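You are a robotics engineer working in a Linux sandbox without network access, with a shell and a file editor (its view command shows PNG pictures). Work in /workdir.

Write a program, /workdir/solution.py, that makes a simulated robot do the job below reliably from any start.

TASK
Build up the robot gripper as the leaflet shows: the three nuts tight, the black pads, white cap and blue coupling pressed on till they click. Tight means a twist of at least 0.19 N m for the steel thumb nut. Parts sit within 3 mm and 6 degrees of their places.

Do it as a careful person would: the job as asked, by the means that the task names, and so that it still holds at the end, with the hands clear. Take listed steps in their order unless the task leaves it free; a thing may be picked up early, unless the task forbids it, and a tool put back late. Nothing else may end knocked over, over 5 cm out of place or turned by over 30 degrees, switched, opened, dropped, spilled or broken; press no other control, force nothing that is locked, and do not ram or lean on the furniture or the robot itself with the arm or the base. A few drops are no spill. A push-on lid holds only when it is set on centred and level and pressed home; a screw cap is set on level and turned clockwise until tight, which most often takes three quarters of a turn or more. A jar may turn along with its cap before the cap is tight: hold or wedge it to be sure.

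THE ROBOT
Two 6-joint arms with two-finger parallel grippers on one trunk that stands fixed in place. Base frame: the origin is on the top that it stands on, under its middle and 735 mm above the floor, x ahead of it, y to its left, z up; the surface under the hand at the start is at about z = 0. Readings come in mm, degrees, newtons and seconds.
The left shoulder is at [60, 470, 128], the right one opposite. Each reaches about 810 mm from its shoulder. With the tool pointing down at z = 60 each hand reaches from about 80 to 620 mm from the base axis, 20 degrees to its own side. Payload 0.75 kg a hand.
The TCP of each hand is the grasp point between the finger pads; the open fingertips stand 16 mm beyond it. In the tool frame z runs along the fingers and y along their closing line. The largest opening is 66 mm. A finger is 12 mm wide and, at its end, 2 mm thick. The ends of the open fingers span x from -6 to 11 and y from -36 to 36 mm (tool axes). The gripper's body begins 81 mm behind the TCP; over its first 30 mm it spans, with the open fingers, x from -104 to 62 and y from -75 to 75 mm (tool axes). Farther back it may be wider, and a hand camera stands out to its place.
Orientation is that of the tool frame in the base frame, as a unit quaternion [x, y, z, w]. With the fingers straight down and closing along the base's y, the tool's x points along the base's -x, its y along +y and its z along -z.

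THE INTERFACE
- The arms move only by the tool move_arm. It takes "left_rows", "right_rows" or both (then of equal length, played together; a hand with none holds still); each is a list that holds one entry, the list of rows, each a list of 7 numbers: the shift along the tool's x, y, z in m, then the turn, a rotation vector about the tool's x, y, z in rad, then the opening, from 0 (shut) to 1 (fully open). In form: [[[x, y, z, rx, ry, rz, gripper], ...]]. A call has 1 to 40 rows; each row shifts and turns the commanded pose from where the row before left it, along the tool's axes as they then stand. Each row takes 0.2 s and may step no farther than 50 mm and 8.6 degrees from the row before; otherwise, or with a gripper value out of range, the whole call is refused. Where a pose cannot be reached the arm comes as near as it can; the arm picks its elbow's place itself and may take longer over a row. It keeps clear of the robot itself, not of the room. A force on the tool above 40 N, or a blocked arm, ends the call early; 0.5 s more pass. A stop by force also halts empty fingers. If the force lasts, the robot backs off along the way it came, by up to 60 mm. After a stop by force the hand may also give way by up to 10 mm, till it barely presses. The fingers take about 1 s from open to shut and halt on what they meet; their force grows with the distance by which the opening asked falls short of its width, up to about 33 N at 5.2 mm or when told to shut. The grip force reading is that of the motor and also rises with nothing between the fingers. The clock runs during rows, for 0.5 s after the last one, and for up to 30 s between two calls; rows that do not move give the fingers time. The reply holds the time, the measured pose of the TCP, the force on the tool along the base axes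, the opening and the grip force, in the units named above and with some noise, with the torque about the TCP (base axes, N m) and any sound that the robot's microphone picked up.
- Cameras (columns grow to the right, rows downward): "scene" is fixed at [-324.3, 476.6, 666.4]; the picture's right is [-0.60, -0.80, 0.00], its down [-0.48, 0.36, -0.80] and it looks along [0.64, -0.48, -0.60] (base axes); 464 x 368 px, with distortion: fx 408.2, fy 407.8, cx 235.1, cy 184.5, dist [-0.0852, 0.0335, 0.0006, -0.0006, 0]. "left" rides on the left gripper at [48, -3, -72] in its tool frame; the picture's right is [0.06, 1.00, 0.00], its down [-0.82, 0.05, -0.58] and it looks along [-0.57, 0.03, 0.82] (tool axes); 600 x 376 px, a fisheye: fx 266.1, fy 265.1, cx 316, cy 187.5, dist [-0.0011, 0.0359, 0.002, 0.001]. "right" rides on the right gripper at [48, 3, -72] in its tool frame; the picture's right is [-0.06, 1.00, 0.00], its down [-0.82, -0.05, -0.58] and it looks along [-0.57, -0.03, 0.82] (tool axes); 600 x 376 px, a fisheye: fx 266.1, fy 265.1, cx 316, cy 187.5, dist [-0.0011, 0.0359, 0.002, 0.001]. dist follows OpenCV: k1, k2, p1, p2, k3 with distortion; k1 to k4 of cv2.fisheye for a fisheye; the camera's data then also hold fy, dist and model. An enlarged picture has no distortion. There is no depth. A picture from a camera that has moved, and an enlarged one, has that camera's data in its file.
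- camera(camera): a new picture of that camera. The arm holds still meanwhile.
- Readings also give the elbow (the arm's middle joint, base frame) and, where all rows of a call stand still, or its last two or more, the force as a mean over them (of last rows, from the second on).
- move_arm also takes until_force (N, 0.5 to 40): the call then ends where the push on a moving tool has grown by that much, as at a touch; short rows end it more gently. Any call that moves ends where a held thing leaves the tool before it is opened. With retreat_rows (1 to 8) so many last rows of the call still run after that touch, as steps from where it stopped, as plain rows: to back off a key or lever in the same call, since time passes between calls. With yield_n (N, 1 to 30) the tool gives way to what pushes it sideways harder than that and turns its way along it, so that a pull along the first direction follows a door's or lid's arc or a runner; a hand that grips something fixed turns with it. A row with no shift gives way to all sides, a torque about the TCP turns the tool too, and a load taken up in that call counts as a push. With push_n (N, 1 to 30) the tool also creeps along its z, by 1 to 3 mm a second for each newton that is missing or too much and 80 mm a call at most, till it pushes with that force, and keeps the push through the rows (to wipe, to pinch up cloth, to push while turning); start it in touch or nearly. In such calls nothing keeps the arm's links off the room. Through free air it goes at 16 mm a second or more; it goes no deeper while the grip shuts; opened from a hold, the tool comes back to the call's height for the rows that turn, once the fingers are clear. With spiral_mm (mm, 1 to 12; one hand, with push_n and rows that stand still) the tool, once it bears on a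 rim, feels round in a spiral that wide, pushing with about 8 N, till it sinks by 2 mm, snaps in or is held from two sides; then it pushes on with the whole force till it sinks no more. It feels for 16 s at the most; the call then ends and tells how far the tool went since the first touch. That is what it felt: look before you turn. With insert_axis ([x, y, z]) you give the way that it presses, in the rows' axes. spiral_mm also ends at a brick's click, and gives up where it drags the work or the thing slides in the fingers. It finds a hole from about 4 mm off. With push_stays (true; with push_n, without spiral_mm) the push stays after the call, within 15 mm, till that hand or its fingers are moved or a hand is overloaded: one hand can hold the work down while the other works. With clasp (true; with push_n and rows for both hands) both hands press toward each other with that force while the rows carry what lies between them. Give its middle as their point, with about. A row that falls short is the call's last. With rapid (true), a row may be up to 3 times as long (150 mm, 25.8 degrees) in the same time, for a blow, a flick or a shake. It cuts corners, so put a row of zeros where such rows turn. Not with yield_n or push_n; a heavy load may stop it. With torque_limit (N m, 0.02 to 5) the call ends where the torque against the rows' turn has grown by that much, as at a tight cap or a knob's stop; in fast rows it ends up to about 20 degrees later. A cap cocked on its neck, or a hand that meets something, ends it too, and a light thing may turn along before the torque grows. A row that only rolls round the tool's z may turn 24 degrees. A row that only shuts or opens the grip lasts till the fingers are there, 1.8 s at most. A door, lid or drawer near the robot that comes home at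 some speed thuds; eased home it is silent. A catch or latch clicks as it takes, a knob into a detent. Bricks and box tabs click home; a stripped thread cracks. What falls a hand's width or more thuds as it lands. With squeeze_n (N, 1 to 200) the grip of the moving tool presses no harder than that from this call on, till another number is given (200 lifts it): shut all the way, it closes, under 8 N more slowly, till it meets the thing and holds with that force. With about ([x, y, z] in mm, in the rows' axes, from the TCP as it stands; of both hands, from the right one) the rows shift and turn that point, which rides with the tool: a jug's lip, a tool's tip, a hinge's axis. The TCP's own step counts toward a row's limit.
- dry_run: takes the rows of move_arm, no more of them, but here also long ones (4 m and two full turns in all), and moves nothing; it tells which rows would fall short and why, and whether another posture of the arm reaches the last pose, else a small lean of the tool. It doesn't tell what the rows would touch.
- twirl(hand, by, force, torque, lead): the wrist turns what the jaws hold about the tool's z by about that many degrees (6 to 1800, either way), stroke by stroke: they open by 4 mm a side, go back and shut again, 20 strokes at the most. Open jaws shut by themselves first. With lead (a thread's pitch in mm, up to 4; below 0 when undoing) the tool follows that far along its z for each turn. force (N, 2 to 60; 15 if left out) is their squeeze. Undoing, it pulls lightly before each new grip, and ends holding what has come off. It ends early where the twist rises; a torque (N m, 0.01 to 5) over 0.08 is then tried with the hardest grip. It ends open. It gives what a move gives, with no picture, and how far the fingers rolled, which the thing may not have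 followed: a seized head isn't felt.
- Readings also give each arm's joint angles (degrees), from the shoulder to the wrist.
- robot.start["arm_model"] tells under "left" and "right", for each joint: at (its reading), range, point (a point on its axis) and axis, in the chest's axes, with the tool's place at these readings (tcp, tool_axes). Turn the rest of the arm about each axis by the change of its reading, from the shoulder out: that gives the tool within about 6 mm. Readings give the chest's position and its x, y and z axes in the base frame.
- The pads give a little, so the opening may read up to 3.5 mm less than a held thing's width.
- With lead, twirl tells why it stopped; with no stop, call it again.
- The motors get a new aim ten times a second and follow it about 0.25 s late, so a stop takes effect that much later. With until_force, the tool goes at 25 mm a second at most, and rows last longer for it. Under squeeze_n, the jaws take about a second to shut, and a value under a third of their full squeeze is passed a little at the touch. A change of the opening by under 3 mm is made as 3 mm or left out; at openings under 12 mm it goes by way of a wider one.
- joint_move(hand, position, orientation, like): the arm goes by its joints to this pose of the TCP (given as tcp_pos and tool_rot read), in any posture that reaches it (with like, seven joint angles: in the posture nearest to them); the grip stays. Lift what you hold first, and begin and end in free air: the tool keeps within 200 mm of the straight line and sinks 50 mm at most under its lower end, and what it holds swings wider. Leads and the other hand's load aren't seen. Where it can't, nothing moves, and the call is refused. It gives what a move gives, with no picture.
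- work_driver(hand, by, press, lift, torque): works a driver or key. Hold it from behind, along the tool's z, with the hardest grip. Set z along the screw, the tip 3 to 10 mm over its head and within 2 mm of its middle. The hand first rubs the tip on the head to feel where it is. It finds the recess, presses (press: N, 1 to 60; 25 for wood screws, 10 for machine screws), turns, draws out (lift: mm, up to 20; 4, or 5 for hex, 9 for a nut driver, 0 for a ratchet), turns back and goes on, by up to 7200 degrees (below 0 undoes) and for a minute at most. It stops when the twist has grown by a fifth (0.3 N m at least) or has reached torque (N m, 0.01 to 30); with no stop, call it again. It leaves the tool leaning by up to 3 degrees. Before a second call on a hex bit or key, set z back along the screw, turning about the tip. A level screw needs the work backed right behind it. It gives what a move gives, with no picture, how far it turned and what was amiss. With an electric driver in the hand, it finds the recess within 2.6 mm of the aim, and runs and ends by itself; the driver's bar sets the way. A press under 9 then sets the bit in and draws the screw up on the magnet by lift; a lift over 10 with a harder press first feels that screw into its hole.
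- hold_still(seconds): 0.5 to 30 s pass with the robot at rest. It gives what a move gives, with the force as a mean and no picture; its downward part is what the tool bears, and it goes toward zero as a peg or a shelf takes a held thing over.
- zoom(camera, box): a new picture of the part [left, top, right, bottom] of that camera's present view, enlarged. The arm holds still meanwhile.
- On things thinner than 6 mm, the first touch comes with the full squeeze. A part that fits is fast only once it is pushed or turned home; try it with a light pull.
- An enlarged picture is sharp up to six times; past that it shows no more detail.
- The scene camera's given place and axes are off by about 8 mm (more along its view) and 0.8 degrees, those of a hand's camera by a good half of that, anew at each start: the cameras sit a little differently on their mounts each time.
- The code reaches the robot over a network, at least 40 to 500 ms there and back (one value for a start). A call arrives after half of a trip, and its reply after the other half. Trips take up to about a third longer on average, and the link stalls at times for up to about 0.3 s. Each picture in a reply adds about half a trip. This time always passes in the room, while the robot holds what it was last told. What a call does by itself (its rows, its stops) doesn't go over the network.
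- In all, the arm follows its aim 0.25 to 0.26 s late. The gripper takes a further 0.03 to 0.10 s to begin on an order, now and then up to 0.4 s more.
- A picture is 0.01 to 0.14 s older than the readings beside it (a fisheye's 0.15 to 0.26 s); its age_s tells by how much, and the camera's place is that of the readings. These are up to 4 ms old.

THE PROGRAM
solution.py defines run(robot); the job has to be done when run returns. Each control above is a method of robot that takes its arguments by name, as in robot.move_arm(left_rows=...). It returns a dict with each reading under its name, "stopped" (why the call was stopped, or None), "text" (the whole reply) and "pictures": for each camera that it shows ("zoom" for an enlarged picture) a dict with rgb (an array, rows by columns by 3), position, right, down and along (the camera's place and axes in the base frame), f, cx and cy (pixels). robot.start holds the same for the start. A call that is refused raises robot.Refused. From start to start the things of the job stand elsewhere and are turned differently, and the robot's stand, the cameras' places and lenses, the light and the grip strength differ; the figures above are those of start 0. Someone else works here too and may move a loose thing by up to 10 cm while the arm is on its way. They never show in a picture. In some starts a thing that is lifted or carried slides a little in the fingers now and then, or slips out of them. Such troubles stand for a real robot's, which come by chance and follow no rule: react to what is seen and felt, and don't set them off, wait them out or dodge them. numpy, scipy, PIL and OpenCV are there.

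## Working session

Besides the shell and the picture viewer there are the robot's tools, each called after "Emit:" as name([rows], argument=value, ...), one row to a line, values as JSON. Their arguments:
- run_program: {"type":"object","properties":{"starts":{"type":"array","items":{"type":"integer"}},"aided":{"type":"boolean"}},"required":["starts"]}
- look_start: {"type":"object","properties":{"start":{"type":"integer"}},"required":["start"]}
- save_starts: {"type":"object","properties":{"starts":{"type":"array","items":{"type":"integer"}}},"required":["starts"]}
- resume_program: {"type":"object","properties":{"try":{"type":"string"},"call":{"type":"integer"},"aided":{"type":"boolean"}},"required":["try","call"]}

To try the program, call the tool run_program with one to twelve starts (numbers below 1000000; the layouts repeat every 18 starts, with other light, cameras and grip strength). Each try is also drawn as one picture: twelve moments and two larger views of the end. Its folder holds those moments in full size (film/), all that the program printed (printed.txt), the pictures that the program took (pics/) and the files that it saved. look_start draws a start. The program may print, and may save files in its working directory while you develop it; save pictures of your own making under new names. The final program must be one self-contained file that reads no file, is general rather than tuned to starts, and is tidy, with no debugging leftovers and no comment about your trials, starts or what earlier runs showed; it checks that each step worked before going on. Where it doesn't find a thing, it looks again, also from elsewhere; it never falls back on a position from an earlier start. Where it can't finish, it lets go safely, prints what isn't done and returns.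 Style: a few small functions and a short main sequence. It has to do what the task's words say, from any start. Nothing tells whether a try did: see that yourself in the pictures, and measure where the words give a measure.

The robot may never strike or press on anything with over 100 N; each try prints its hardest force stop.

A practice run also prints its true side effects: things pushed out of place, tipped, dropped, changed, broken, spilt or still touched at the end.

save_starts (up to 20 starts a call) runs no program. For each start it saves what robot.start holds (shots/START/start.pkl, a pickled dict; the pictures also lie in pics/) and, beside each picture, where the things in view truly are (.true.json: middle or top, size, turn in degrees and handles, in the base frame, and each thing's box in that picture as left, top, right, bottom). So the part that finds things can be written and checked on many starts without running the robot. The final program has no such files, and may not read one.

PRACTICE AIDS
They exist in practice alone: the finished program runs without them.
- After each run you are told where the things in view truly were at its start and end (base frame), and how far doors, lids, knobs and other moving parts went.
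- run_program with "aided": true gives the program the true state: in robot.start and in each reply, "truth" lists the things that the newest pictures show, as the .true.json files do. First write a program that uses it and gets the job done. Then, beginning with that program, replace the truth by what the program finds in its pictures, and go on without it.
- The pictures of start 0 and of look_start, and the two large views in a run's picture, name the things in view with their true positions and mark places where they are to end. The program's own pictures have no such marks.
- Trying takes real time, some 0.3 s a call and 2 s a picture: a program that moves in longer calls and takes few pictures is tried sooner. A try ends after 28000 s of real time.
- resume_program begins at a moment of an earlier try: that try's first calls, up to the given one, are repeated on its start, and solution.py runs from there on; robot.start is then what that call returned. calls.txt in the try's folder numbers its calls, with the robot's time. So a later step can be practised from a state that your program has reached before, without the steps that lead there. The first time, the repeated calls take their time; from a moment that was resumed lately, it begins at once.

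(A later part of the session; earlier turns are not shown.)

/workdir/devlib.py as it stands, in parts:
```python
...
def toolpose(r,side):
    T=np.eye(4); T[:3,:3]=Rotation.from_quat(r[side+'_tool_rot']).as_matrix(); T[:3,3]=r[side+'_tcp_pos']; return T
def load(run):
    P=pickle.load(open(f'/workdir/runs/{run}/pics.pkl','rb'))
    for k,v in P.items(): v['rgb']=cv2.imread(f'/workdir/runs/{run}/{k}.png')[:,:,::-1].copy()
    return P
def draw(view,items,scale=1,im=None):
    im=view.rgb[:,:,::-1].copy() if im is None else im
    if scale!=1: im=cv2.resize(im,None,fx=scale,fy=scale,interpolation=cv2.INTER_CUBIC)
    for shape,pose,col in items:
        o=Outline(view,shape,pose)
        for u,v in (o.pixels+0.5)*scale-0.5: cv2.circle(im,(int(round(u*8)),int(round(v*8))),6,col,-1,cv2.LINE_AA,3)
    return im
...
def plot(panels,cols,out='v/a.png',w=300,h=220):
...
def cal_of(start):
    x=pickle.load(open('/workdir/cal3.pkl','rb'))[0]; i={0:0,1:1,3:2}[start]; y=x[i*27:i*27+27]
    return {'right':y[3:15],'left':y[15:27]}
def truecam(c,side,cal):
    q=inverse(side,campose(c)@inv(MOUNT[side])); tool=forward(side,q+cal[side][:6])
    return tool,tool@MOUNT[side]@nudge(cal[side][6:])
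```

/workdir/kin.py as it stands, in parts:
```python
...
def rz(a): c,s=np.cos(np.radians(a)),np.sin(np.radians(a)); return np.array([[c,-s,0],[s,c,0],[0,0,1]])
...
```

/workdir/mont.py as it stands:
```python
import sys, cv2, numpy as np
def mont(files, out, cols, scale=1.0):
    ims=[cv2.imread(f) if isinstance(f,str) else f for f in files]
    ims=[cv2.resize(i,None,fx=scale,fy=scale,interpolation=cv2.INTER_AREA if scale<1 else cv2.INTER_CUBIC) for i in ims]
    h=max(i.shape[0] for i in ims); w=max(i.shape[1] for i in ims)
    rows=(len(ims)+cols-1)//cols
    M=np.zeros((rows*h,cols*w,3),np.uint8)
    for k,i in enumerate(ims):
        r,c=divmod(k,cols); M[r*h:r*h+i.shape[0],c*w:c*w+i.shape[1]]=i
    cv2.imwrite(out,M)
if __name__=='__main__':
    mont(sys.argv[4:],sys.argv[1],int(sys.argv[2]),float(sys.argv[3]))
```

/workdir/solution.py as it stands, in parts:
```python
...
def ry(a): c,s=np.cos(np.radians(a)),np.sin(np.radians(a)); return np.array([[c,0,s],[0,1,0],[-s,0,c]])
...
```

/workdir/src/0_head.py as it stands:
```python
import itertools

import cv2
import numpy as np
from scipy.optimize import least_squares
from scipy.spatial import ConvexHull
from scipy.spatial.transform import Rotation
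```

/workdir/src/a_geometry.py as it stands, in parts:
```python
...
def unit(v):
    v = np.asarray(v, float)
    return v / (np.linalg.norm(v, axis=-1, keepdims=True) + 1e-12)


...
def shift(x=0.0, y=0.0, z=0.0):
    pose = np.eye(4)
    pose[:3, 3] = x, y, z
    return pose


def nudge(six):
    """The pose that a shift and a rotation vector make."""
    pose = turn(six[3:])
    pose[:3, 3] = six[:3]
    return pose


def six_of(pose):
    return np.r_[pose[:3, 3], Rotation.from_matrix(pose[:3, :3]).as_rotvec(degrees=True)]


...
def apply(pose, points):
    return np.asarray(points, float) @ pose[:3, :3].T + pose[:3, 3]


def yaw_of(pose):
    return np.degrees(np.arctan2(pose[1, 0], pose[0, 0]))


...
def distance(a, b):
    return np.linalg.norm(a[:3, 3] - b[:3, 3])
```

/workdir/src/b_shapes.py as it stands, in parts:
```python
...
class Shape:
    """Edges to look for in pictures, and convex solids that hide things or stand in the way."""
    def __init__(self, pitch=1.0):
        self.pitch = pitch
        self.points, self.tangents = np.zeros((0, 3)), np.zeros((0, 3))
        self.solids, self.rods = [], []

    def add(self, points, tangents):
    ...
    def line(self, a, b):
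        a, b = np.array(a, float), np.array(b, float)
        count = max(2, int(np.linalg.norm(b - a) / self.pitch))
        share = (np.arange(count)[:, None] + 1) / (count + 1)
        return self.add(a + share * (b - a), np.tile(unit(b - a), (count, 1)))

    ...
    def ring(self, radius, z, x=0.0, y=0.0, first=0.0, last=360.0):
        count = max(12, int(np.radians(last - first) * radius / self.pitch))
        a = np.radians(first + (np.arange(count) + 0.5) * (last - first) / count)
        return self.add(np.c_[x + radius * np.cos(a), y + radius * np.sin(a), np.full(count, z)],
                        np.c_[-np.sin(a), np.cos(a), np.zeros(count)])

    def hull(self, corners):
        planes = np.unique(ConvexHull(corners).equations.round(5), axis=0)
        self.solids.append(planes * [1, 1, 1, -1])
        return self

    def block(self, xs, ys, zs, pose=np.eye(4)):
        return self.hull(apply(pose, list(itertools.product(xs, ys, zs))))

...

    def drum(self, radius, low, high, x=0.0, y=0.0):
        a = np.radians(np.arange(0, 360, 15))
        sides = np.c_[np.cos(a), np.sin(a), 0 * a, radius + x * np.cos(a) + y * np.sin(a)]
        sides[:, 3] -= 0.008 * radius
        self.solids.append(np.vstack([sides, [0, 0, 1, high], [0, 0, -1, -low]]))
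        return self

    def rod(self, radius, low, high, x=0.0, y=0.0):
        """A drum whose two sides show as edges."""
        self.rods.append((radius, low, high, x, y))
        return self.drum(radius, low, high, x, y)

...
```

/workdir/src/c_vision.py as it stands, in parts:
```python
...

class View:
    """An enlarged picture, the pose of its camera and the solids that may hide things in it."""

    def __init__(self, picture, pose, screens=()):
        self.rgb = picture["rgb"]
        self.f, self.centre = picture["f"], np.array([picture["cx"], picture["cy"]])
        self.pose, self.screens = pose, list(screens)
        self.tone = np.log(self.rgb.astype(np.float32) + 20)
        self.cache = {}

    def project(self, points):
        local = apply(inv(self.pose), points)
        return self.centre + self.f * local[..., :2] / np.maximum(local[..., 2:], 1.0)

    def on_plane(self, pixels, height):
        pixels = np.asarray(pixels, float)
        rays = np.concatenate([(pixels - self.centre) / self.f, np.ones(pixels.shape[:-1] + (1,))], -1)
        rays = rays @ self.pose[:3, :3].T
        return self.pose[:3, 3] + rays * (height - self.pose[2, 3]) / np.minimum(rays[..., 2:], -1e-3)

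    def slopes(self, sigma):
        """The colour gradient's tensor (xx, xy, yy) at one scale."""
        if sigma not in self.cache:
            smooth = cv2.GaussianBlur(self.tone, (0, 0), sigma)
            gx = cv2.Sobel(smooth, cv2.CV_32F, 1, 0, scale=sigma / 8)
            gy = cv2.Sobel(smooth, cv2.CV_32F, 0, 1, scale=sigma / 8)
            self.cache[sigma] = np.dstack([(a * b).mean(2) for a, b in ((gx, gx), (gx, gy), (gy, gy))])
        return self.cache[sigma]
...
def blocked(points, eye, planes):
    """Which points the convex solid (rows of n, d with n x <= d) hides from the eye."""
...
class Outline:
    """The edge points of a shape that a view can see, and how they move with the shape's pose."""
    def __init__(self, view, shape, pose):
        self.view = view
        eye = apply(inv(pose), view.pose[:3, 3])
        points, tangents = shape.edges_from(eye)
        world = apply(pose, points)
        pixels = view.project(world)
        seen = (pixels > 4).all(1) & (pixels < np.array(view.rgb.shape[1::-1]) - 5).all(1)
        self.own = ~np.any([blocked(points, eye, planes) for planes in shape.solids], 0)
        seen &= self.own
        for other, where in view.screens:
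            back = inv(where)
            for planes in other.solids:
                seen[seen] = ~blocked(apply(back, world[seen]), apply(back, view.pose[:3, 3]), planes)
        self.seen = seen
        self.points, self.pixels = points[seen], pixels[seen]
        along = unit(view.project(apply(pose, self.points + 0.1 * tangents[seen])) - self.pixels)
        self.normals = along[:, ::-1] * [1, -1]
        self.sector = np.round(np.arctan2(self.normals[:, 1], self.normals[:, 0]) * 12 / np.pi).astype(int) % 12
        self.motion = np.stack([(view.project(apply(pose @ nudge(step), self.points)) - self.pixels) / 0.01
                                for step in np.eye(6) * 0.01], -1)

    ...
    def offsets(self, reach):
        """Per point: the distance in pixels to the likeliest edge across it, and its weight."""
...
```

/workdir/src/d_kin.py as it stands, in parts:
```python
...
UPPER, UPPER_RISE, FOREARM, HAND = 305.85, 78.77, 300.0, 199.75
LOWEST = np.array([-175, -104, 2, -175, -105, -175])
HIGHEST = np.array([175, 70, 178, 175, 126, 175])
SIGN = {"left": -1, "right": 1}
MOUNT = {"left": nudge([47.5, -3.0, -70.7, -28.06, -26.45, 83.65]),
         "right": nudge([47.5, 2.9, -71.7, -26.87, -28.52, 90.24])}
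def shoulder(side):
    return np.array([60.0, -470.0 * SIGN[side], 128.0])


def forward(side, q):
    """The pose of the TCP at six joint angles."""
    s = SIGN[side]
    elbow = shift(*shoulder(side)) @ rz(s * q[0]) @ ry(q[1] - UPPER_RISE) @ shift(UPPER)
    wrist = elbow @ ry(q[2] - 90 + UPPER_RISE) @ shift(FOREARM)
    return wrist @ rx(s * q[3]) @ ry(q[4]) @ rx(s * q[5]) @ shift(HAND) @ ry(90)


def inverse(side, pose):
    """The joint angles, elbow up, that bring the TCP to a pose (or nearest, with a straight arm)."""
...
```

View /workdir/v/b.png

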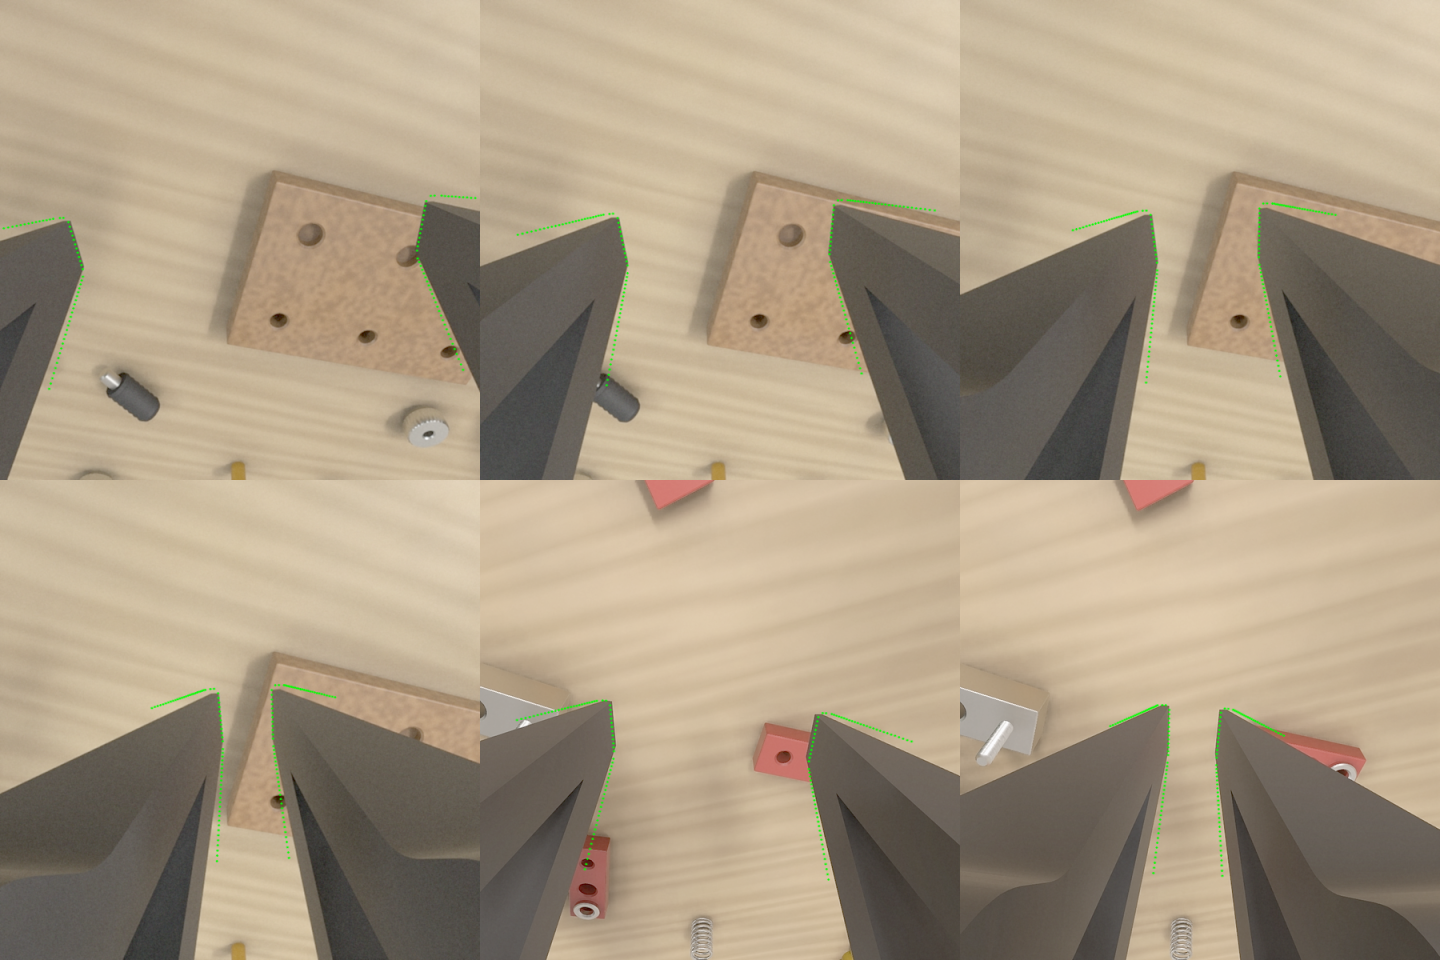

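```bash
cd /workdir && cat > t11.py <<'E'
exec(open('devlib.py').read())
def tip(p):
    s=Shape(1.0); L=22
    a=np.array([p['x1'],p['a'],p['z']]); b=np.array([p['x0'],p['a'],p['z']]); c=a+[0,p['t'],0]
    s.line(a,b).line(b,b+np.array([-p['k0'],p['b'],-1])*L).line(c,c+np.array([p['k'],p['c'],-1])*L).line(a,c)
    return s
def pair(p,w):
    t=tip(p); s=Shape()
    for sg in (1,-1): s.add((t.points+[0,w/2,0])*[1,sg,1],t.tangents*[1,sg,1])
    return s.block([100,101],[0,1],[0,1])
p=dict(x1=9.2,x0=-2.6,a=0,z=16,t=1.5,b=0.085,c=0.25,k=0.26,k0=0.27)
V={}
for st,run,names in [(0,'008_start0',[s+g for s in('right','left') for g in ('100','60','30','15')])]+[(s,f'007_start{s}',[x+str(k) for x in('right','left') for k in (0,1,2,3)]) for s in (0,1,3)]:
    P=load(run); cal=cal_of(st)
    for n in names:
        side=n.rstrip('0123456789'); tool,cam=truecam(P[n],side,cal)
        V.setdefault((st,side),[]).append((View(P[n],inv(tool)@cam),P[n]['reading'][side+'_grip_width']))
keys=list(V); names=list(p); x=np.r_[[p[k] for k in names],np.zeros(6*len(keys))]; x0=x.copy()
sig=np.r_[[1,1,1,1,1,.1,.1,.1,.1],np.tile([.4,.4,.6,.1,.1,.3],len(keys))]
for reach in (8,6,4,3,2.5,2.5):
    data=[]
    for i,k in enumerate(keys):
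        for v,w in V[k]:
            o=Outline(v,pair(dict(zip(names,x)),w),nudge(x[9+6*i:15+6*i])); d,ww=o.offsets(reach)
            data.append((i,v,w,o.seen,o.pixels+d[:,None]*o.normals,o.normals,ww))
    def res(y):
        out=[(y-x0)/sig]; pp=dict(zip(names,y)); c={}
        for i,v,w,seen,px,n,ww in data:
            if w not in c: c[w]=pair(pp,w).points
            q=c[w]
            if len(q)!=len(seen): out.append(np.zeros(len(n))); continue
            out.append(0.3*np.sqrt(ww)*((v.project(apply(nudge(y[9+6*i:15+6*i]),q[seen]))-px)*n).sum(1))
        return np.concatenate(out)
    r=least_squares(res,x,loss='soft_l1',max_nfev=8); x=r.x
print(dict(zip(names,x[:9].round(3).tolist())),np.std(r.fun)/.3); print(x[9:].reshape(-1,6))
ims=[draw(v,[(pair(dict(zip(names,x)),w),nudge(x[9+6*i:15+6*i]),(0,255,0))]) for i,k in enumerate(keys) for v,w in V[k][:3:2]]
mont([i[150:] for i in ims[:6]],'v/b.png',3,0.7)
E
python3 t11.py
```

```text
{'x1': 8.469, 'x0': -2.144, 'a': -0.031, 'z': 16.883, 't': 1.767, 'b': 0.085, 'c': 0.09, 'k': 0.264, 'k0': 0.263} 0.17314787065228757
[[-0.01  0.   -0.17  0.   -0.   -0.12]
 [-0.02 -0.02  0.4  -0.   -0.15 -0.18]
 [ 0.02 -0.02 -0.22  0.    0.    0.  ]
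 [ 0.02 -0.02  0.17 -0.   -0.    0.01]
 [-0.    0.01 -0.06  0.    0.    0.01]
 [-0.02 -0.02  0.11 -0.   -0.   -0.38]]
```

View /workdir/v/b.png

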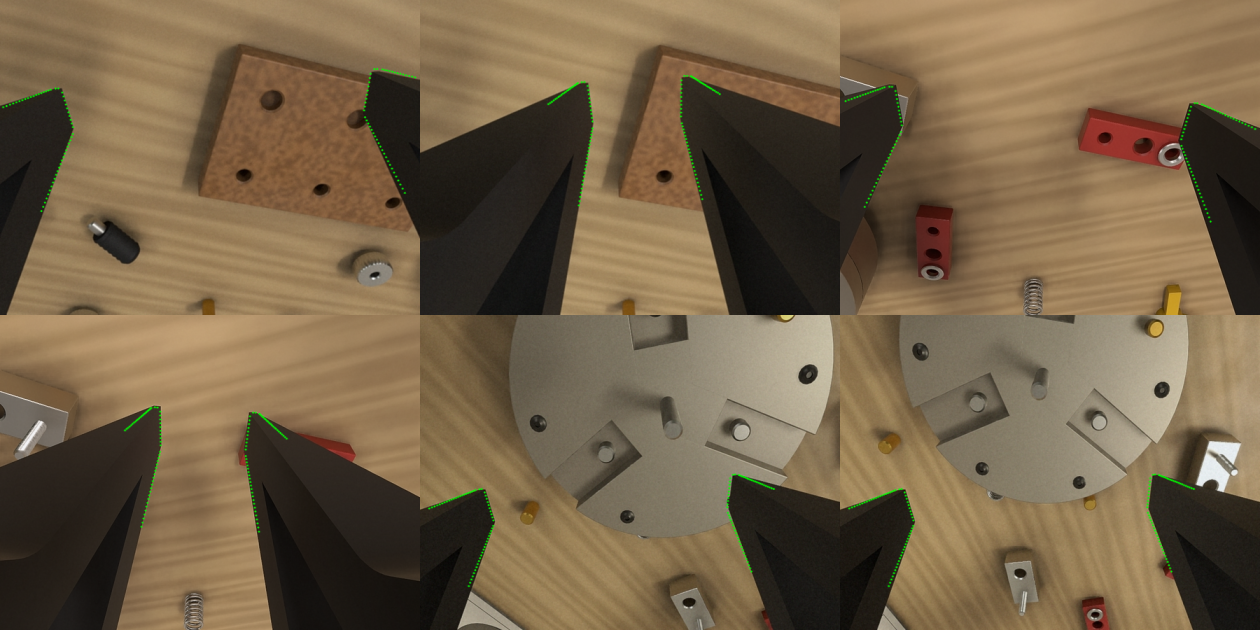

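```bash
cd /workdir && ls -la runs/009_start0 runs/010_start1 | head -40; tail -n 42 runs/010_start1/solution.py; cat runs/008_start0/pics/*zoom.json | head -30; python3 - <<'E'
import pickle
s=pickle.load(open('/workdir/shots/5/start.pkl','rb'))
print({k:v for k,v in s.items() if k not in('pictures','text','arm_model')})
import numpy as np
for i in range(18):
    s=pickle.load(open(f'/workdir/shots/{i}/start.pkl','rb')); print(i,s['left_tcp_pos'],s['right_tcp_pos'],s['chest axes'][0], s['chest position'])
E
```

```text
runs/009_start0:
total 1452
drwxr-xr-x  4 agent agent    4096 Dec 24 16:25 .
drwxr-xr-x 14 agent agent    4096 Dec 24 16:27 ..
-rw-r--r--  1 agent agent  148536 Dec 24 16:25 L.pkl
-rw-r--r--  1 agent agent    5597 Jan  1  1970 calls.txt
drwxr-xr-x  2 agent agent    4096 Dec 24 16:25 film
-rw-r--r--  1 agent agent 1298981 Jan  1  1970 film.png
drwxr-xr-x  2 agent agent    4096 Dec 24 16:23 pics
-rw-r--r--  1 agent agent       0 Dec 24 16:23 printed.txt
-rw-r--r--  1 agent agent    5211 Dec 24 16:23 solution.py

runs/010_start1:
total 1472
drwxr-xr-x  4 agent agent    4096 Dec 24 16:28 .
drwxr-xr-x 14 agent agent    4096 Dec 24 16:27 ..
-rw-r--r--  1 agent agent  110115 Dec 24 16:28 L.pkl
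-rw-r--r--  1 agent agent    4316 Jan  1  1970 calls.txt
drwxr-xr-x  2 agent agent    4096 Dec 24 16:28 film
-rw-r--r--  1 agent agent 1357051 Jan  1  1970 film.png
drwxr-xr-x  2 agent agent    4096 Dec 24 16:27 pics
-rw-r--r--  1 agent agent      21 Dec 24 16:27 printed.txt
-rw-r--r--  1 agent agent    5258 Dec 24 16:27 solution.py
        d=th*(1+k[0]*th**2+k[1]*th**4+k[2]*th**6+k[3]*th**8)/r
        return np.c_[cam['cx']+cam['f']*x*d,cam['cy']+cam['fy']*y*d]
    return np.c_[cam['cx']+cam['f']*x/z,cam['cy']+cam['f']*y/z]
PICS={}
def keep(name,r,arm=None):
    p=list(r['pictures'].values())[0]
    cv2.imwrite(name+'.png',p['rgb'][:,:,::-1])
    PICS[name]=dict({k:v for k,v in p.items() if k!='rgb'},reading={k:v for k,v in arm.r.items() if k not in('pictures','text')} if arm else None)
    pickle.dump(PICS,open('pics.pkl','wb'))
    return p
LO=np.array([-175,-104,2,-175,-105,-175]); HI=np.array([175,70,178,175,126,175])
def reach(side,p,R):
    q=ik(side,np.array(p,float),R,None)
    return q is not None and (q>LO+3).all() and (q<HI-3).all() and q[2]>20
def aim(side,c,R,dist,off=20):
    cam=R@np.array([48,3 if side=='right' else -3,-72.])
    d=R@np.array([-np.sin(np.radians(off)),0,np.cos(np.radians(off))])
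    return np.array(c)-d*dist-cam
def boxat(arm,c,half):
    p,R=arm.pose(); s=arm.side; st=arm.robot.start
    R0=Rot.from_quat(st[s+'_tool_rot']).as_matrix(); cam=dict(st['pictures'][s])
    for k in ('right','down','along'): cam[k]=R@R0.T@cam[k]
    cam['position']=p+R@R0.T@(cam['position']-st[s+'_tcp_pos'])
    u,v=project(cam,np.array(c,float))[0]
    u=int(np.clip(u,half,600-half)); v=int(np.clip(v,half,376-half))
    return [u-half,v-half,u+half,v+half]
def run(robot):
    a=Arm(robot,'right'); b=Arm(robot,'left'); L=[]
    try: print(open('/workdir/mont.py').read()[:20])
    except Exception as e: print(e)
    b.go([250,300,200],down())
    arm=a; p0=np.array([290,-30,135.]); M=rz(62)
    arm.go(p0+[0,0,40],down(50),g=0.5); arm.go(p0)
    for ax,amp in ((0,4),(1,5)):
        for k in range(70):
            tri=(2/np.pi)*np.arcsin(np.sin(2*np.pi*k/56))
            arm.go(p0+M[:,ax]*amp*tri); L.append(dict(c=arm.cp,r={k:v for k,v in arm.r.items() if k.startswith(arm.side)}))
        arm.go(p0)
    arm.go(p0+[0,0,70]); arm.go(p0+[0,0,35])
    for k in range(70):
        arm.go(p0+[0,0,35-0.5*k]); L.append(dict(c=arm.cp,r={k:v for k,v in arm.r.items() if k.startswith(arm.side)}))
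    pickle.dump(L,open('L.pkl','wb'))
{"position": [154.6, -342.7, 202.2], "right": [-0.2868, 0.958, 0.0015], "down": [0.7838, 0.2337, 0.5753], "along": [0.5507, 0.1661, -0.8179], "f": 554.3, "cx": 299.8, "cy": 376.6, "age_s": 0.206}{"position": [154.4, -343.2, 201.7], "right": [-0.2871, 0.9579, 0.0018], "down": [0.7834, 0.2337, 0.5759], "along": [0.5513, 0.1667, -0.8175], "f": 554.3, "cx": 299.8, "cy": 376.6, "age_s": 0.2}{"position": [154.3, -343.3, 201.6], "right": [-0.287, 0.9579, 0.0019], "down": [0.7834, 0.2335, 0.5759], "along": [0.5513, 0.1668, -0.8175], "f": 554.3, "cx": 299.8, "cy": 376.6, "age_s": 0.195}{"position": [154.2, -343.4, 201.5], "right": [-0.2869, 0.958, 0.0022], "down": [0.7834, 0.2333, 0.576], "along": [0.5513, 0.1669, -0.8175], "f": 554.3, "cx": 299.8, "cy": 376.6, "age_s": 0.196}{"position": [155.4, 211.1, 199.9], "right": [0.2777, 0.9606, 0.005], "down": [0.7858, -0.2301, 0.5741], "along": [0.5527, -0.1555, -0.8187], "f": 554.3, "cx": 299.8, "cy": 376.6, "age_s": 0.179}{"position": [155.5, 211.3, 199.1], "right": [0.2788, 0.9603, 0.0031], "down": [0.7842, -0.2296, 0.5765], "along": [0.5544, -0.1583, -0.8171], "f": 554.3, "cx": 299.8, "cy": 376.6, "age_s": 0.196}{"position": [155.4, 211.5, 199.2], "right": [0.2789, 0.9603, 0.0033], "down": [0.7843, -0.2298, 0.5763], "along": [0.5542, -0.1581, -0.8172], "f": 554.3, "cx": 299.8, "cy": 376.6, "age_s": 0.191}{"position": [155.3, 211.6, 199.3], "right": [0.2789, 0.9603, 0.0034], "down": [0.7843, -0.23, 0.5762], "along": [0.5541, -0.158, -0.8174], "f": 554.3, "cx": 299.8, "cy": 376.6, "age_s": 0.192}{'stopped': None, 't': 0.0, 'left_tcp_pos': [348.6, 53.1, 254.7], 'left_tool_rot': [0.003, 1.0, 0.006, -0.004], 'left_force': [0.4, 1.0, 0.9], 'left_moment': [-0.02, 0.0, 0.0], 'left_grip_width': 66.0, 'left_grasp_force':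 0.0, 'left_joint angles': [55.3, 44.2, 0.0, 15.2, 0.0, 121.5, 55.0], 'left_elbow': [203.0, 262.9, 302.0], 'right_tcp_pos': [316.3, -273.2, 307.1], 'right_tool_rot': [-0.002, 1.0, -0.004, -0.004], 'right_force': [0.4, 0.2, 0.7], 'right_moment': [0.02, -0.01, 0.01], 'right_grip_width': 66.0, 'right_grasp_force': 0.0, 'right_joint angles': [37.5, -4.6, 0.0, 80.2, -0.1, 105.2, 37.2], 'right_elbow': [88.2, -449.0, 432.2], 'chest position': [0.0, 0.0, 128.0], 'chest axes': [[1.0, 0.0, 0.0], [0.0, 1.0, 0.0], [0.0, 0.0, 1.0]]}
0 [334.6, 110.3, 255.4] [308.8, -170.0, 256.6] [1.0, -0.0004, 0.0] [0.0, -0.0, 128.1]
1 [296.3, 192.3, 257.1] [274.8, -86.7, 284.3] [1.0, -0.0004, 0.0] [-0.1, -0.1, 128.0]
2 [340.5, 92.7, 255.1] [324.6, -262.5, 257.2] [1.0, -0.0004, 0.0] [0.0, 0.1, 128.0]
3 [396.2, 469.7, 251.5] [391.8, -385.4, 257.1] [1.0, 0.0, 0.0] [0.0, 0.1, 128.1]
4 [396.5, 470.4, 251.3] [405.1, -335.8, 256.7] [1.0, -0.0004, 0.0] [-0.0, -0.1, 128.1]
5 [348.6, 53.1, 254.7] [316.3, -273.2, 307.1] [1.0, 0.0, 0.0] [0.0, 0.0, 128.0]
6 [274.8, 87.8, 293.6] [259.2, -126.6, 293.5] [1.0, -0.0004, 0.0] [0.1, 0.2, 128.1]
7 [306.4, 176.3, 294.1] [321.0, -146.2, 256.3] [1.0, -0.0004, 0.0] [0.0, -0.0, 128.0]
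8 [286.3, 37.4, 255.5] [292.4, -298.5, 323.4] [1.0, -0.0004, 0.0] [-0.0, -0.1, 128.1]
9 [286.3, 35.9, 254.5] [401.9, -317.7, 256.1] [1.0, -0.0004, 0.0] [-0.1, -0.1, 127.9]
10 [335.4, 109.2, 255.4] [317.2, -154.6, 276.8] [1.0, 0.0, 0.0] [0.1, 0.0, 128.1]
11 [341.1, 91.6, 254.8] [305.0, -177.2, 257.0] [1.0, -0.0004, 0.0] [-0.0, -0.1, 128.0]
12 [269.9, 103.1, 299.8] [316.3, -157.8, 292.0] [1.0, -0.0004, 0.0] [0.0, 0.0, 127.9]
13 [287.9, 23.1, 254.6] [300.0, -186.5, 257.1] [1.0, -0.0004, 0.0] [0.1, 0.0, 128.1]
14 [341.2, 87.0, 255.5] [324.7, -137.4, 256.2] [1.0, -0.0004, 0.0] [-0.1, -0.1, 127.9]
15 [285.8, 39.9, 254.7] [302.4, -288.5, 323.3] [1.0, -0.0004, 0.0] [-0.0, 0.0, 127.8]
16 [345.3, 71.3, 255.2] [300.7, -186.2, 297.2] [1.0, -0.0004, 0.0] [0.0, 0.1, 128.2]
17 [333.4, 114.9, 255.4] [308.1, -172.0, 256.3] [1.0, -0.0004, 0.0] [0.0, -0.1, 127.9]
```

```bash
cd /workdir && cat > t12.py <<'E'
exec(open('devlib.py').read())
L=pickle.load(open('runs/010_start1/L.pkl','rb'))
R=rz(50)[:3,:3]@np.diag([-1.,1,-1])
C=[];Q=[]
for l in L:
    T=np.eye(4); T[:3,:3]=R; T[:3,3]=l['c']; C.append(inverse('right',T)); Q.append(np.array(l['r']['right_joint angles'])[[0,1,3,4,5,6]])
C,Q=np.array(C),np.array(Q); Q2=np.array([inverse('right',toolpose(l['r'],'right')) for l in L])
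P=[]
for a,b,js in((0,70,(1,2,4)),(70,140,(0,5,3)),(140,210,(1,2,4))):
    for j in js: P.append((f'q{j}',[(np.arange(a,b),C[a:b,j]-C[a,j]),(np.arange(a,b),Q[a:b,j]-C[a,j]),(np.arange(a,b),Q2[a:b,j]-C[a,j])]))
plot(P,3,w=480,h=280)
E
python3 t12.py
```

```text
(no output)
```

View /workdir/v/a.png

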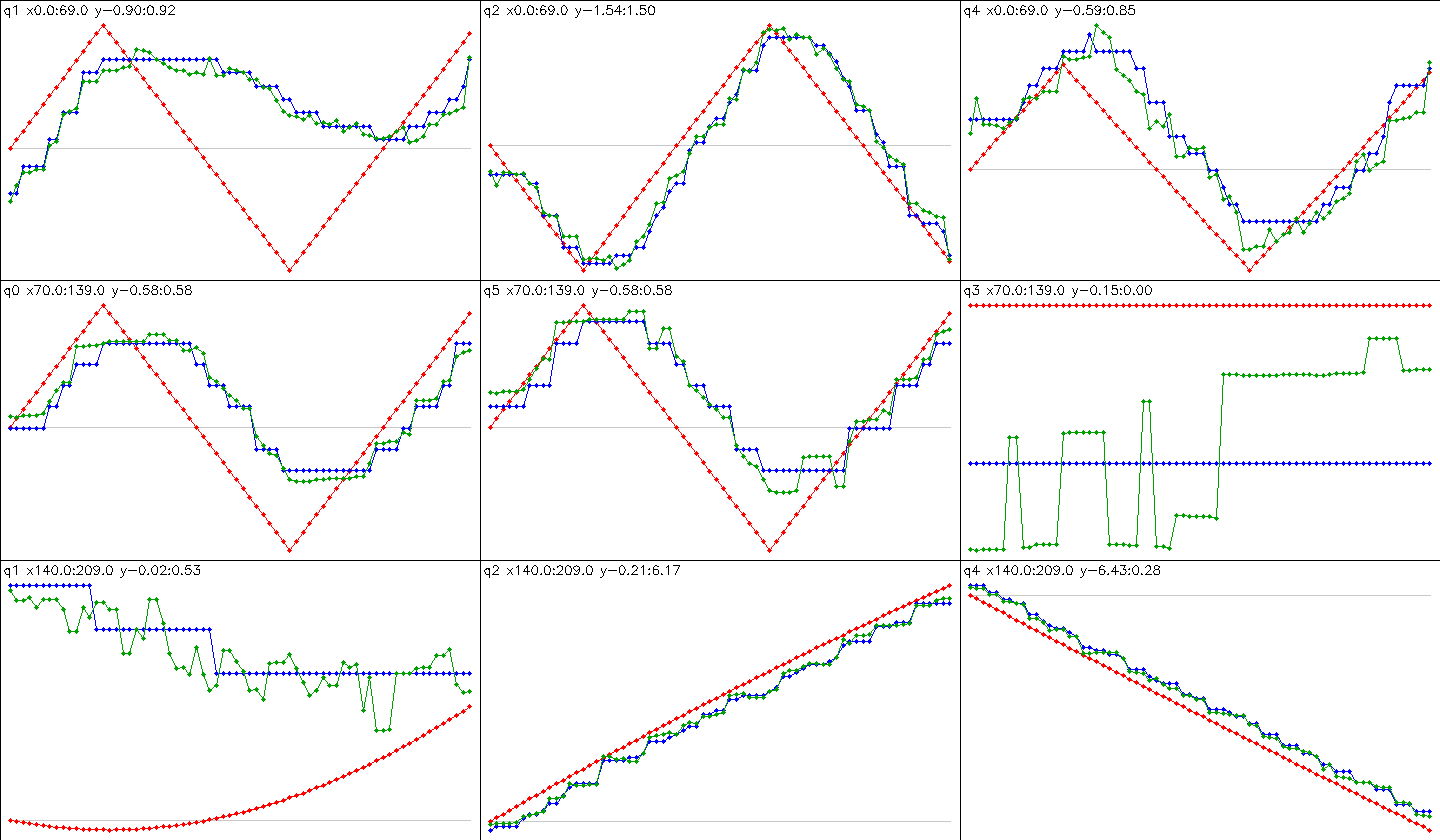

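```bash
cd /workdir && python3 - <<'E'
s=open('src/b_shapes.py').read()
s=s.replace("""        self.solids, self.rods = [], []
""","""        self.solids, self.corners, self.rods = [], [], []
""")
s=s.replace("""        self.solids.append(planes * [1, 1, 1, -1])
        return self
""","""        self.solids.append(planes * [1, 1, 1, -1])
        self.corners.append(np.array(corners, float))
        return self
""")
a=s.index("    def drum("); b=s.index("    def rod(")
s=s[:a]+'''    def drum(self, radius, low, high, x=0.0, y=0.0):
        a = np.radians(np.arange(0, 360, 15))
        return self.hull([(x + radius * np.cos(b), y + radius * np.sin(b), z) for b in a for z in (low, high)])

'''+s[b:]
s=s.rstrip()+'''

    def gaps(self, points):
        """For each point, a lower bound of its distance from the solids."""
        return np.min([(points @ planes[:, :3].T - planes[:, 3]).max(1) for planes in self.solids], 0)

    @functools.cached_property
    def radius(self):
        return np.linalg.norm(np.vstack(self.corners), axis=1).max()


'''
open('src/b_shapes.py','w').write(s)
h=open('src/0_head.py').read().replace("import itertools","import functools\nimport itertools")
open('src/0_head.py','w').write(h)
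k=open('src/d_kin.py').read()
a=k.index("LOWEST ="); b=k.index("SIGN =")
k=k[:a]+'''LOWEST = np.array([-120, -80, 21, -130, 18, -165])
HIGHEST = np.array([120, 64, 150, 130, 122, 165])
PLAY = np.array([0.2, 0.7, 0.27, 0.2, 0.22, 0.15])  # half of each joint's dead band
'''+k[b:]
k=k.rstrip()+'''


def within_limits(q):
    return bool((q > LOWEST).all() and (q < HIGHEST).all())


def raised(side, q, height):
    """The posture with the tool that much higher, drawn in toward the shoulder if it has to be."""
    pose = shift(z=height) @ forward(side, q)
    wrist = pose[:3, 3] - HAND * pose[:3, 2] - shoulder(side)
    out = min(1.0, np.sqrt(max(592 ** 2 - wrist[2] ** 2, 0)) / np.hypot(*wrist[:2]))
    return np.clip(inverse(side, shift(*(wrist[:2] * (out - 1))) @ pose), LOWEST, HIGHEST) if height else q


def sweep(side, postures, pace=30.0):
    """Postures in between the given ones, no more than pace mm or 7 degrees apart."""
    path = []
    for a, b in zip(postures, postures[1:]):
        marks = [forward(side, q) for q in np.linspace(a, b, 9)]
        steps = np.array([six_of(inv(m) @ n) for m, n in zip(marks, marks[1:])]) * 8
        count = np.maximum(np.linalg.norm(steps[:, :3], axis=1) / pace, np.linalg.norm(steps[:, 3:], axis=1) / 7)
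        path += list(np.linspace(a, b, int(np.ceil(count.max())) + 1)[1:])
    return path


# ---------------------------------------------------------------- the gripper

TIP_X, TIP_Z, FULL = 3.2, 16.8, 66.0  # the middle of the fingertips' end; the widest opening


def finger_section(back, width):
    """The corners of one finger's cross-section, that far behind its tip."""
    half = 5.4 + 0.265 * back
    return [(TIP_X + x, width / 2 + y, TIP_Z - back) for x in (-half, half) for y in (0.085 * back, 2 + 0.3 * back)]


@functools.lru_cache(maxsize=None)
def fingers(width):
    """Both fingers, a little oversized, as what they hide."""
    shape = Shape()
    corners = np.array(finger_section(0, width) + finger_section(66, width))
    for side in (-1, 1):
        shape.hull([(c + d) * [1, side, 1] for c in corners for d in itertools.product((-0.5, 0.5), repeat=3)])
    return shape


def fingertips(width):
    """The edges of the fingertips that the hand's camera sees."""
    shape = Shape()
    for side in (-1, 1):
        far, near, rim, root = np.array([(-2.14, width / 2, 16.85), (8.47, width / 2, 16.85),
                                         (8.47, width / 2 + 1.75, 16.85), (-7.93, width / 2 + 1.85, -5.15)]) * [1, side, 1]
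        shape.line(root, far).line(far, near).line(near, rim)
    return shape


@functools.lru_cache(maxsize=None)
def skin(width):
    """Points on the gripper's skin, and the room that each of them needs."""
    points = []
    for back in (0, 3, 6, 10, 14, 19, 24, 30, 37, 45, 54, 64, 75):
        a, b, c, d = np.array(finger_section(back, width))
        count = 4 if back < 10 else 5
        points += [p * [1, side, 1] for p in (*np.linspace(a, c, count), *np.linspace(b, d, count)) for side in (-1, 1)]
    for xs, ys, zs in (((-22, 22), np.linspace(-75, 75, 11), (-72, -111)), ((36, 50, 62), (-12, 0, 12), (-62, -78, -95)),
                       (np.linspace(-104, -30, 6), (-24, 0, 24), (-83, -125)), ((-35, 35), (-35, 35), (-140, -170, -200))):
        points += list(itertools.product(xs, ys, zs))
    points = np.array(points, float)
    return points, 0.6 + 0.06 * (TIP_Z - points[:, 2])


'''
open('src/d_kin.py','w').write(k)
c=open('src/c_vision.py').read()
c=c.replace("self.own = ~np.any([blocked(points, eye, planes) for planes in shape.solids], 0)\n        seen &= self.own\n        for other, where in view.screens:","for other, where in [(shape, pose)] + view.screens:")
open('src/c_vision.py','w').write(c)
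E
cat > src/f_arm.py <<'E'
# ---------------------------------------------------------------- an arm

class Arm:
    """One arm. Its poses are true ones: the readings with the errors that the calibration has found."""

    def __init__(self, robot, side):
        self.robot, self.side = robot, side
        self.errors = np.zeros(12)  # of the six joints, then of the camera's mount
        self.slack = np.zeros(6)  # where each joint's command stands within its dead band
        self.opening = FULL
        self.note(robot.start)

    def note(self, reply):
        """Take in a reply; the TCP's place is read more finely than the joints."""
        self.reply, self.width = reply, reply[self.side + "_grip_width"]
        q = np.delete(reply[self.side + "_joint angles"], 2)
        here = forward(self.side, q)[:3, 3]
        rates = np.array([forward(self.side, q + step)[:3, 3] - here for step in np.eye(6) * 0.01]).T / 0.01
        self.read = q + np.linalg.pinv(rates) @ (reply[self.side + "_tcp_pos"] - here)

    @property
    def joints(self):
        return self.read + self.errors[:6]

    @property
    def pose(self):
        return forward(self.side, self.joints)

    @property
    def mount(self):
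        return MOUNT[self.side] @ nudge(self.errors[6:])

    def follow(self, path, **options):
        """Pass through joint postures, leading each joint over its dead band; tells why it stopped, if it did."""
        here, rows = self.joints, []
        aim = forward(self.side, self.read + self.slack)
        for q in path:
            self.slack = np.where(np.abs(q - here) > 0.025, np.sign(q - here) * PLAY, self.slack)
            before, aim, here = aim, forward(self.side, q - self.errors[:6] + self.slack), q
            step = six_of(inv(before) @ aim)
            pieces = int(max(np.linalg.norm(step[:3]) / 49, np.linalg.norm(step[3:]) / 8.5)) + 1
            rows += pieces * [[*(step[:3] / 1000 / pieces).tolist(), *np.radians(step[3:] / pieces).tolist(),
                               self.opening / FULL]]
        for first in range(0, len(rows), 40):
            self.note(self.robot.move_arm(**{self.side + "_rows": [rows[first:first + 40]]}, **options))
            if self.reply["stopped"]:
                self.slack = np.zeros(6)
                break
        return self.reply["stopped"]

    def line(self, goal, pace=15.0, **options):
        """Go straight to a pose, pace mm a row."""
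        start = self.pose
        way = six_of(inv(start) @ goal)
        count = int(max(np.linalg.norm(way[:3]) / pace, np.linalg.norm(way[3:]) / 5)) + 1
        return self.follow([inverse(self.side, start @ nudge(way * (k + 1) / count)) for k in range(count)], **options)

    def grip(self, opening, **options):
        self.opening = float(np.clip(opening, 0, FULL))
        return self.follow([self.joints], **options)

    def look(self, point, radius):
        """An enlarged view of the ball of that radius round a point."""
        lens = self.robot.start["pictures"][self.side]
        x, y, z = apply(inv(self.pose @ self.mount), point)
        middle = [lens["cx"], lens["cy"]] + lens["f"] * np.arctan2(np.hypot(x, y), z) * unit([x, y])
        half = int(np.clip(lens["f"] * np.arctan2(radius, np.linalg.norm([x, y, z])), 50, 150))
        u, v = np.clip(middle, half, np.array(lens["rgb"].shape[1::-1]) - half).astype(int).tolist()
        picture = self.robot.zoom(camera=self.side, box=[u - half, v - half, u + half, v + half])["pictures"]["zoom"]
        return View(picture, self)


E
python3 - <<'E'
c=open('/workdir/src/c_vision.py').read()
a=c.index("class View"); b=c.index("    def project")
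c=c[:a]+'''class View:
    """An enlarged picture from a hand's camera."""

    def __init__(self, picture, arm):
        self.rgb, self.arm, self.width = picture["rgb"], arm, arm.width
        self.f, self.centre = picture["f"], np.array([picture["cx"], picture["cy"]])
        self.tone = np.log(self.rgb.astype(np.float32) + 20)
        told = shift(*picture["position"])
        told[:3, :3] = Rotation.from_matrix(np.transpose([picture[k] for k in ("right", "down", "along")])).as_matrix()
        self.read = inverse(arm.side, told @ inv(MOUNT[arm.side]))
        self.cache = {}
        self.place()

    def place(self):
        """Work out where the camera stood, with the arm's present calibration."""
        self.tool = forward(self.arm.side, self.read + self.arm.errors[:6])
        self.pose = self.tool @ self.arm.mount
        self.screens = [(fingers(round(self.width)), self.tool)]

'''+c[b:]
open('/workdir/src/c_vision.py','w').write(c)
E
cp -r src src_old_unused; rm -r src_old_unused
cat > src/e_parts.py <<'E'
# ---------------------------------------------------------------- the kit

TOP = 56.3  # the height of the body's top, in which its frame lies


def body_shape():
    shape = Shape(2.0).drum(79.5, -TOP, -12)
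    for slot in map(rz, (0, 120, 240)):
        turned = yaw_of(slot)
        shape.ring(79.7, 0, first=turned + 10, last=turned + 110)
        shape.path([(78.6, 12.73), (27, 12.73), (27, -12.73), (78.6, -12.73)], 0, slot)
        shape.hull(apply(slot, [(x, y, z) for z in (-12, 0) for x, y in [(22, 12.8), (0, 25.5)] + [
            (79.5 * np.cos(a), 79.5 * np.sin(a)) for a in np.radians(np.linspace(9.3, 110.7, 9))]]))
        shape.ring(4, -2.58, *apply(slot, [43, 0, 0])[:2])
        for side in (-32, 32):
            shape.ring(4.36, 0.89, *apply(slot @ rz(side), [68, 0, 0])[:2])
    shape.drum(26.8, -12, 0).ring(2.95, 44.6).rod(3.99, 0, 43.6)
    return shape.ring(2.98, 11.5, -61.9).rod(3.92, 0, 10.5, -61.9)


BODY = body_shape()


E
cat > src/g_scene.py <<'E'
# ---------------------------------------------------------------- what stands on the table

class Thing:
    def __init__(self, shape, pose, kind=None):
        self.shape, self.pose, self.kind = shape, pose, kind
        self.seated = False


class Scene:
    """The things that are known, and the ways of an arm among them."""

    def __init__(self):
        stand = Shape().drum(50, 0, 62).block((-22, 22), (-22, 22), (0, 700), ry(-12))
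        foot = Shape().drum(75, 0, 190).block((-150, 80), (-105, 105), (0, 25))
        self.fixtures = [Thing(stand, np.eye(4))] + [Thing(foot, shift(*shoulder(side)[:2])) for side in SIGN]
        self.body, self.things = None, []

    def room(self, points, needs=0.0, but=()):
        """The least that is left to spare between the points and the table or any thing."""
        least = (points[:, 2] - needs).min()
        needs = np.broadcast_to(needs, len(points))
        for thing in self.fixtures + self.things:
            near = np.linalg.norm(points - thing.pose[:3, 3], axis=1) - needs < thing.shape.radius + least
            if thing not in but and near.any():
                least = min(least, (thing.shape.gaps(apply(inv(thing.pose), points[near])) - needs[near]).min())
        return least

    def room_for(self, tool, width, but=()):
        points, needs = skin(round(width))
        return self.room(apply(tool, points), needs, but)

    def travel(self, arm, goal, load=None):
        """Take an arm to a posture, over whatever lies between; load holds points of what it carries."""
        ends = [forward(arm.side, q) for q in (arm.joints, goal)]

        def spare(q):
            tool = forward(arm.side, q)
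            room = min(self.room_for(tool, width) for width in {arm.width, max(arm.opening, arm.width * (load is not None))})
            if load is not None:
                room = min(room, self.room(apply(tool, load)))
            return room - min(22, 0.4 * min(distance(tool, end) for end in ends) - 1)

        best = None
        for height in (0, 80, 110, 140, 170, 210, 260, 320):
            via = [raised(arm.side, q, max(height - end[2, 3], 0)) for q, end in zip((arm.joints, goal), ends)]
            stops = [arm.joints, *via, goal]
            worst = min(map(spare, sweep(arm.side, stops, 12) or [goal]))
            if best is None or worst > best[0] + 1:
                best = worst, stops
            if worst >= 0:
                break
        path = sweep(arm.side, best[1]) or [goal]
        before = path[-2] if len(path) > 1 else arm.joints
        return arm.follow([(arm.joints * 2 + path[0]) / 3, *path[:-1], (before + goal * 2) / 3, goal, goal])


DOWN = ry(180)  # the tool pointing straight down
SIGHT = 14.0  # the camera sees best along a line this far off the tool's axis


def viewing_pose(arm, point, far, yaw, lean):
    """The tool pose that shows a point from that far, along a line that leans from the vertical."""
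    tool = rz(yaw) @ ry(lean + SIGHT) @ DOWN
    sight = apply(tool @ ry(-SIGHT), [0, 0, far])
    return shift(*(point - sight - apply(tool, arm.mount[:3, 3]))) @ tool


def effort(a, b):
    return np.abs((a - b) * [2, 1, 1, 0.5, 0.5, 0.25]).sum()


def vantage(scene, arm, point, far, leans=(0, -15, 15, -30, 30), yaws=range(0, 360, 20)):
    """The cost and the posture of the handiest view of a point, or None."""
    options = []
    for yaw, lean in itertools.product(yaws, leans):
        q = inverse(arm.side, viewing_pose(arm, point, far, yaw, lean))
        if within_limits(q):
            options.append((effort(q, arm.joints) + 8 * abs(lean) + abs(q[3]), q))
    options.sort(key=lambda option: option[0])
    return next((o for o in options if scene.room_for(forward(arm.side, o[1]), FULL) > 18), None)


def park(scene, arm):
    if np.abs(arm.joints[0]) > 15 or arm.pose[2, 3] < 150:
        scene.travel(arm, np.array([5.0, -25, 110, 0, 95, 0]))


E
cat > build.py <<'E'
import sys,glob
# usage: build.py [dev tail file]
parts=sorted(glob.glob('/workdir/src/*.py'))
s=''.join(open(p).read() for p in parts).rstrip()+'\n'
for t in sys.argv[1:]: s+='\n\n'+open(t).read()
open('/workdir/solution.py','w').write(s)
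E
cat > log.py <<'E'
# ---- development only
import pickle as _pk, time as _time
np.set_printoptions(precision=2, suppress=True, linewidth=220)
_LOG=open('log.txt','w',buffering=1); _SHOTS=[]; _N=[0]
def say(*a): print(f'[{_N[0]}]',*a,file=_LOG)
class Spy:
    def __init__(s,r): s._r=r; s.start=r.start; s.Refused=r.Refused
    def __getattr__(s,n):
        f=getattr(s._r,n)
        def g(**k):
            _N[0]+=1
            r=f(**k)
            if r.get('stopped'): say('STOP',n,r['stopped'],r.get('t'))
            return r
        return g
_init=View.__init__
def _spy_init(self,picture,arm):
    _init(self,picture,arm); self.n=_N[0]
    _SHOTS.append(dict({k:v for k,v in picture.items() if k!='rgb'},n=_N[0],side=arm.side,width=arm.width,errors=arm.errors.copy()))
    _pk.dump(_SHOTS,open('shots.pkl','wb'))
View.__init__=_spy_init
E
cat > x1.py <<'E'
def run(robot):
    robot=Spy(robot); scene=Scene(); arms={s:Arm(robot,s) for s in SIGN}
    for a in arms.values(): park(scene,a)
    for side,ys in (('right',(-430,-260,-90)),('left',(380,230,70))):
        arm=arms[side]
        for i,y in enumerate(ys):
            for x in (90,270,450)[::(-1)**i]:
                p=np.array([x,y,0.]); v=vantage(scene,arm,p,350)
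                if v is None: say('none',side,p); continue
                scene.travel(arm,v[1]); arm.look(p,150); say(side,p,v[1],arm.joints-v[1],arm.reply['t'])
        park(scene,arm)
E
python3 build.py log.py x1.py && python3 -c "
exec(open('solution.py').read().replace(\"open('log.txt','w',buffering=1)\",'None'))
print(forward('right',[5,-25,110,0,95,0]))"
```

```text
[[  -1.     -0.09   -0.    285.2 ]
 [  -0.09    1.     -0.   -450.3 ]
 [   0.      0.     -1.    251.46]
 [   0.      0.      0.      1.  ]]
```

Emit:
run_program(starts=[0])

```text
start 0: the program ran to its end; ended at 83 s after 40 calls; force stops 0; side effects: none; picture: runs/011_start0/film.png
truly, at the start (base frame, mm): base jaw middle [220.0, 97.0, 24.0], turned 54.0 degrees; brass dowel middle [421.0, 1.0, 11.0], turned -7.0 degrees; gripper finger middle [338.0, 81.0, 8.0], turned 155.0 degrees; base jaw middle [118.0, 67.0, 24.0], turned 112.0 degrees; brass dowel middle [414.0, -269.0, 11.0], turned 69.0 degrees; gripper finger middle [134.0, 195.0, 8.0], turned 8.0 degrees; base jaw middle [123.0, 291.0, 24.0], turned 121.0 degrees; brass dowel middle [401.0, -82.0, 11.0], turned -19.0 degrees; gripper finger middle [289.0, 229.0, 8.0], turned -119.0 degrees; ejector spring middle [406.0, 132.0, 13.0], turned 19.0 degrees; ejector star middle [482.0, 225.0, 4.0], turned 20.0 degrees; steel thumb nut middle [342.0, -416.0, 8.0], turned 156.0 degrees; grip pad middle [432.0, -189.0, 8.0], turned 59.0 degrees; steel thumb nut middle [448.0, -361.0, 8.0], turned 74.0 degrees; grip pad middle [351.0, -350.0, 8.0], turned -129.0 degrees; steel thumb nut middle [343.0, -165.0, 8.0], turned 56.0 degrees
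truly, at the end (base frame, mm): base jaw middle [220.0, 97.0, 24.0], turned 54.0 degrees; brass dowel middle [421.0, 1.0, 11.0], turned -7.0 degrees; gripper finger middle [338.0, 81.0, 8.0], turned 155.0 degrees; base jaw middle [118.0, 67.0, 24.0], turned 112.0 degrees; brass dowel middle [414.0, -269.0, 11.0], turned 69.0 degrees; gripper finger middle [134.0, 195.0, 8.0], turned 8.0 degrees; base jaw middle [123.0, 291.0, 24.0], turned 121.0 degrees; brass dowel middle [401.0, -82.0, 11.0], turned -19.0 degrees; gripper finger middle [289.0, 229.0, 8.0], turned -119.0 degrees; ejector spring middle [406.0, 132.0, 13.0], turned 19.0 degrees; ejector star middle [482.0, 225.0, 4.0], turned 20.0 degrees; steel thumb nut middle [342.0, -416.0, 8.0], turned 156.0 degrees; grip pad middle [432.0, -189.0, 8.0], turned 59.0 degrees; steel thumb nut middle [448.0, -361.0, 8.0], turned 74.0 degrees; grip pad middle [351.0, -350.0, 8.0], turned -129.0 degrees; steel thumb nut middle [343.0, -165.0, 8.0], turned 56.0 degrees
```

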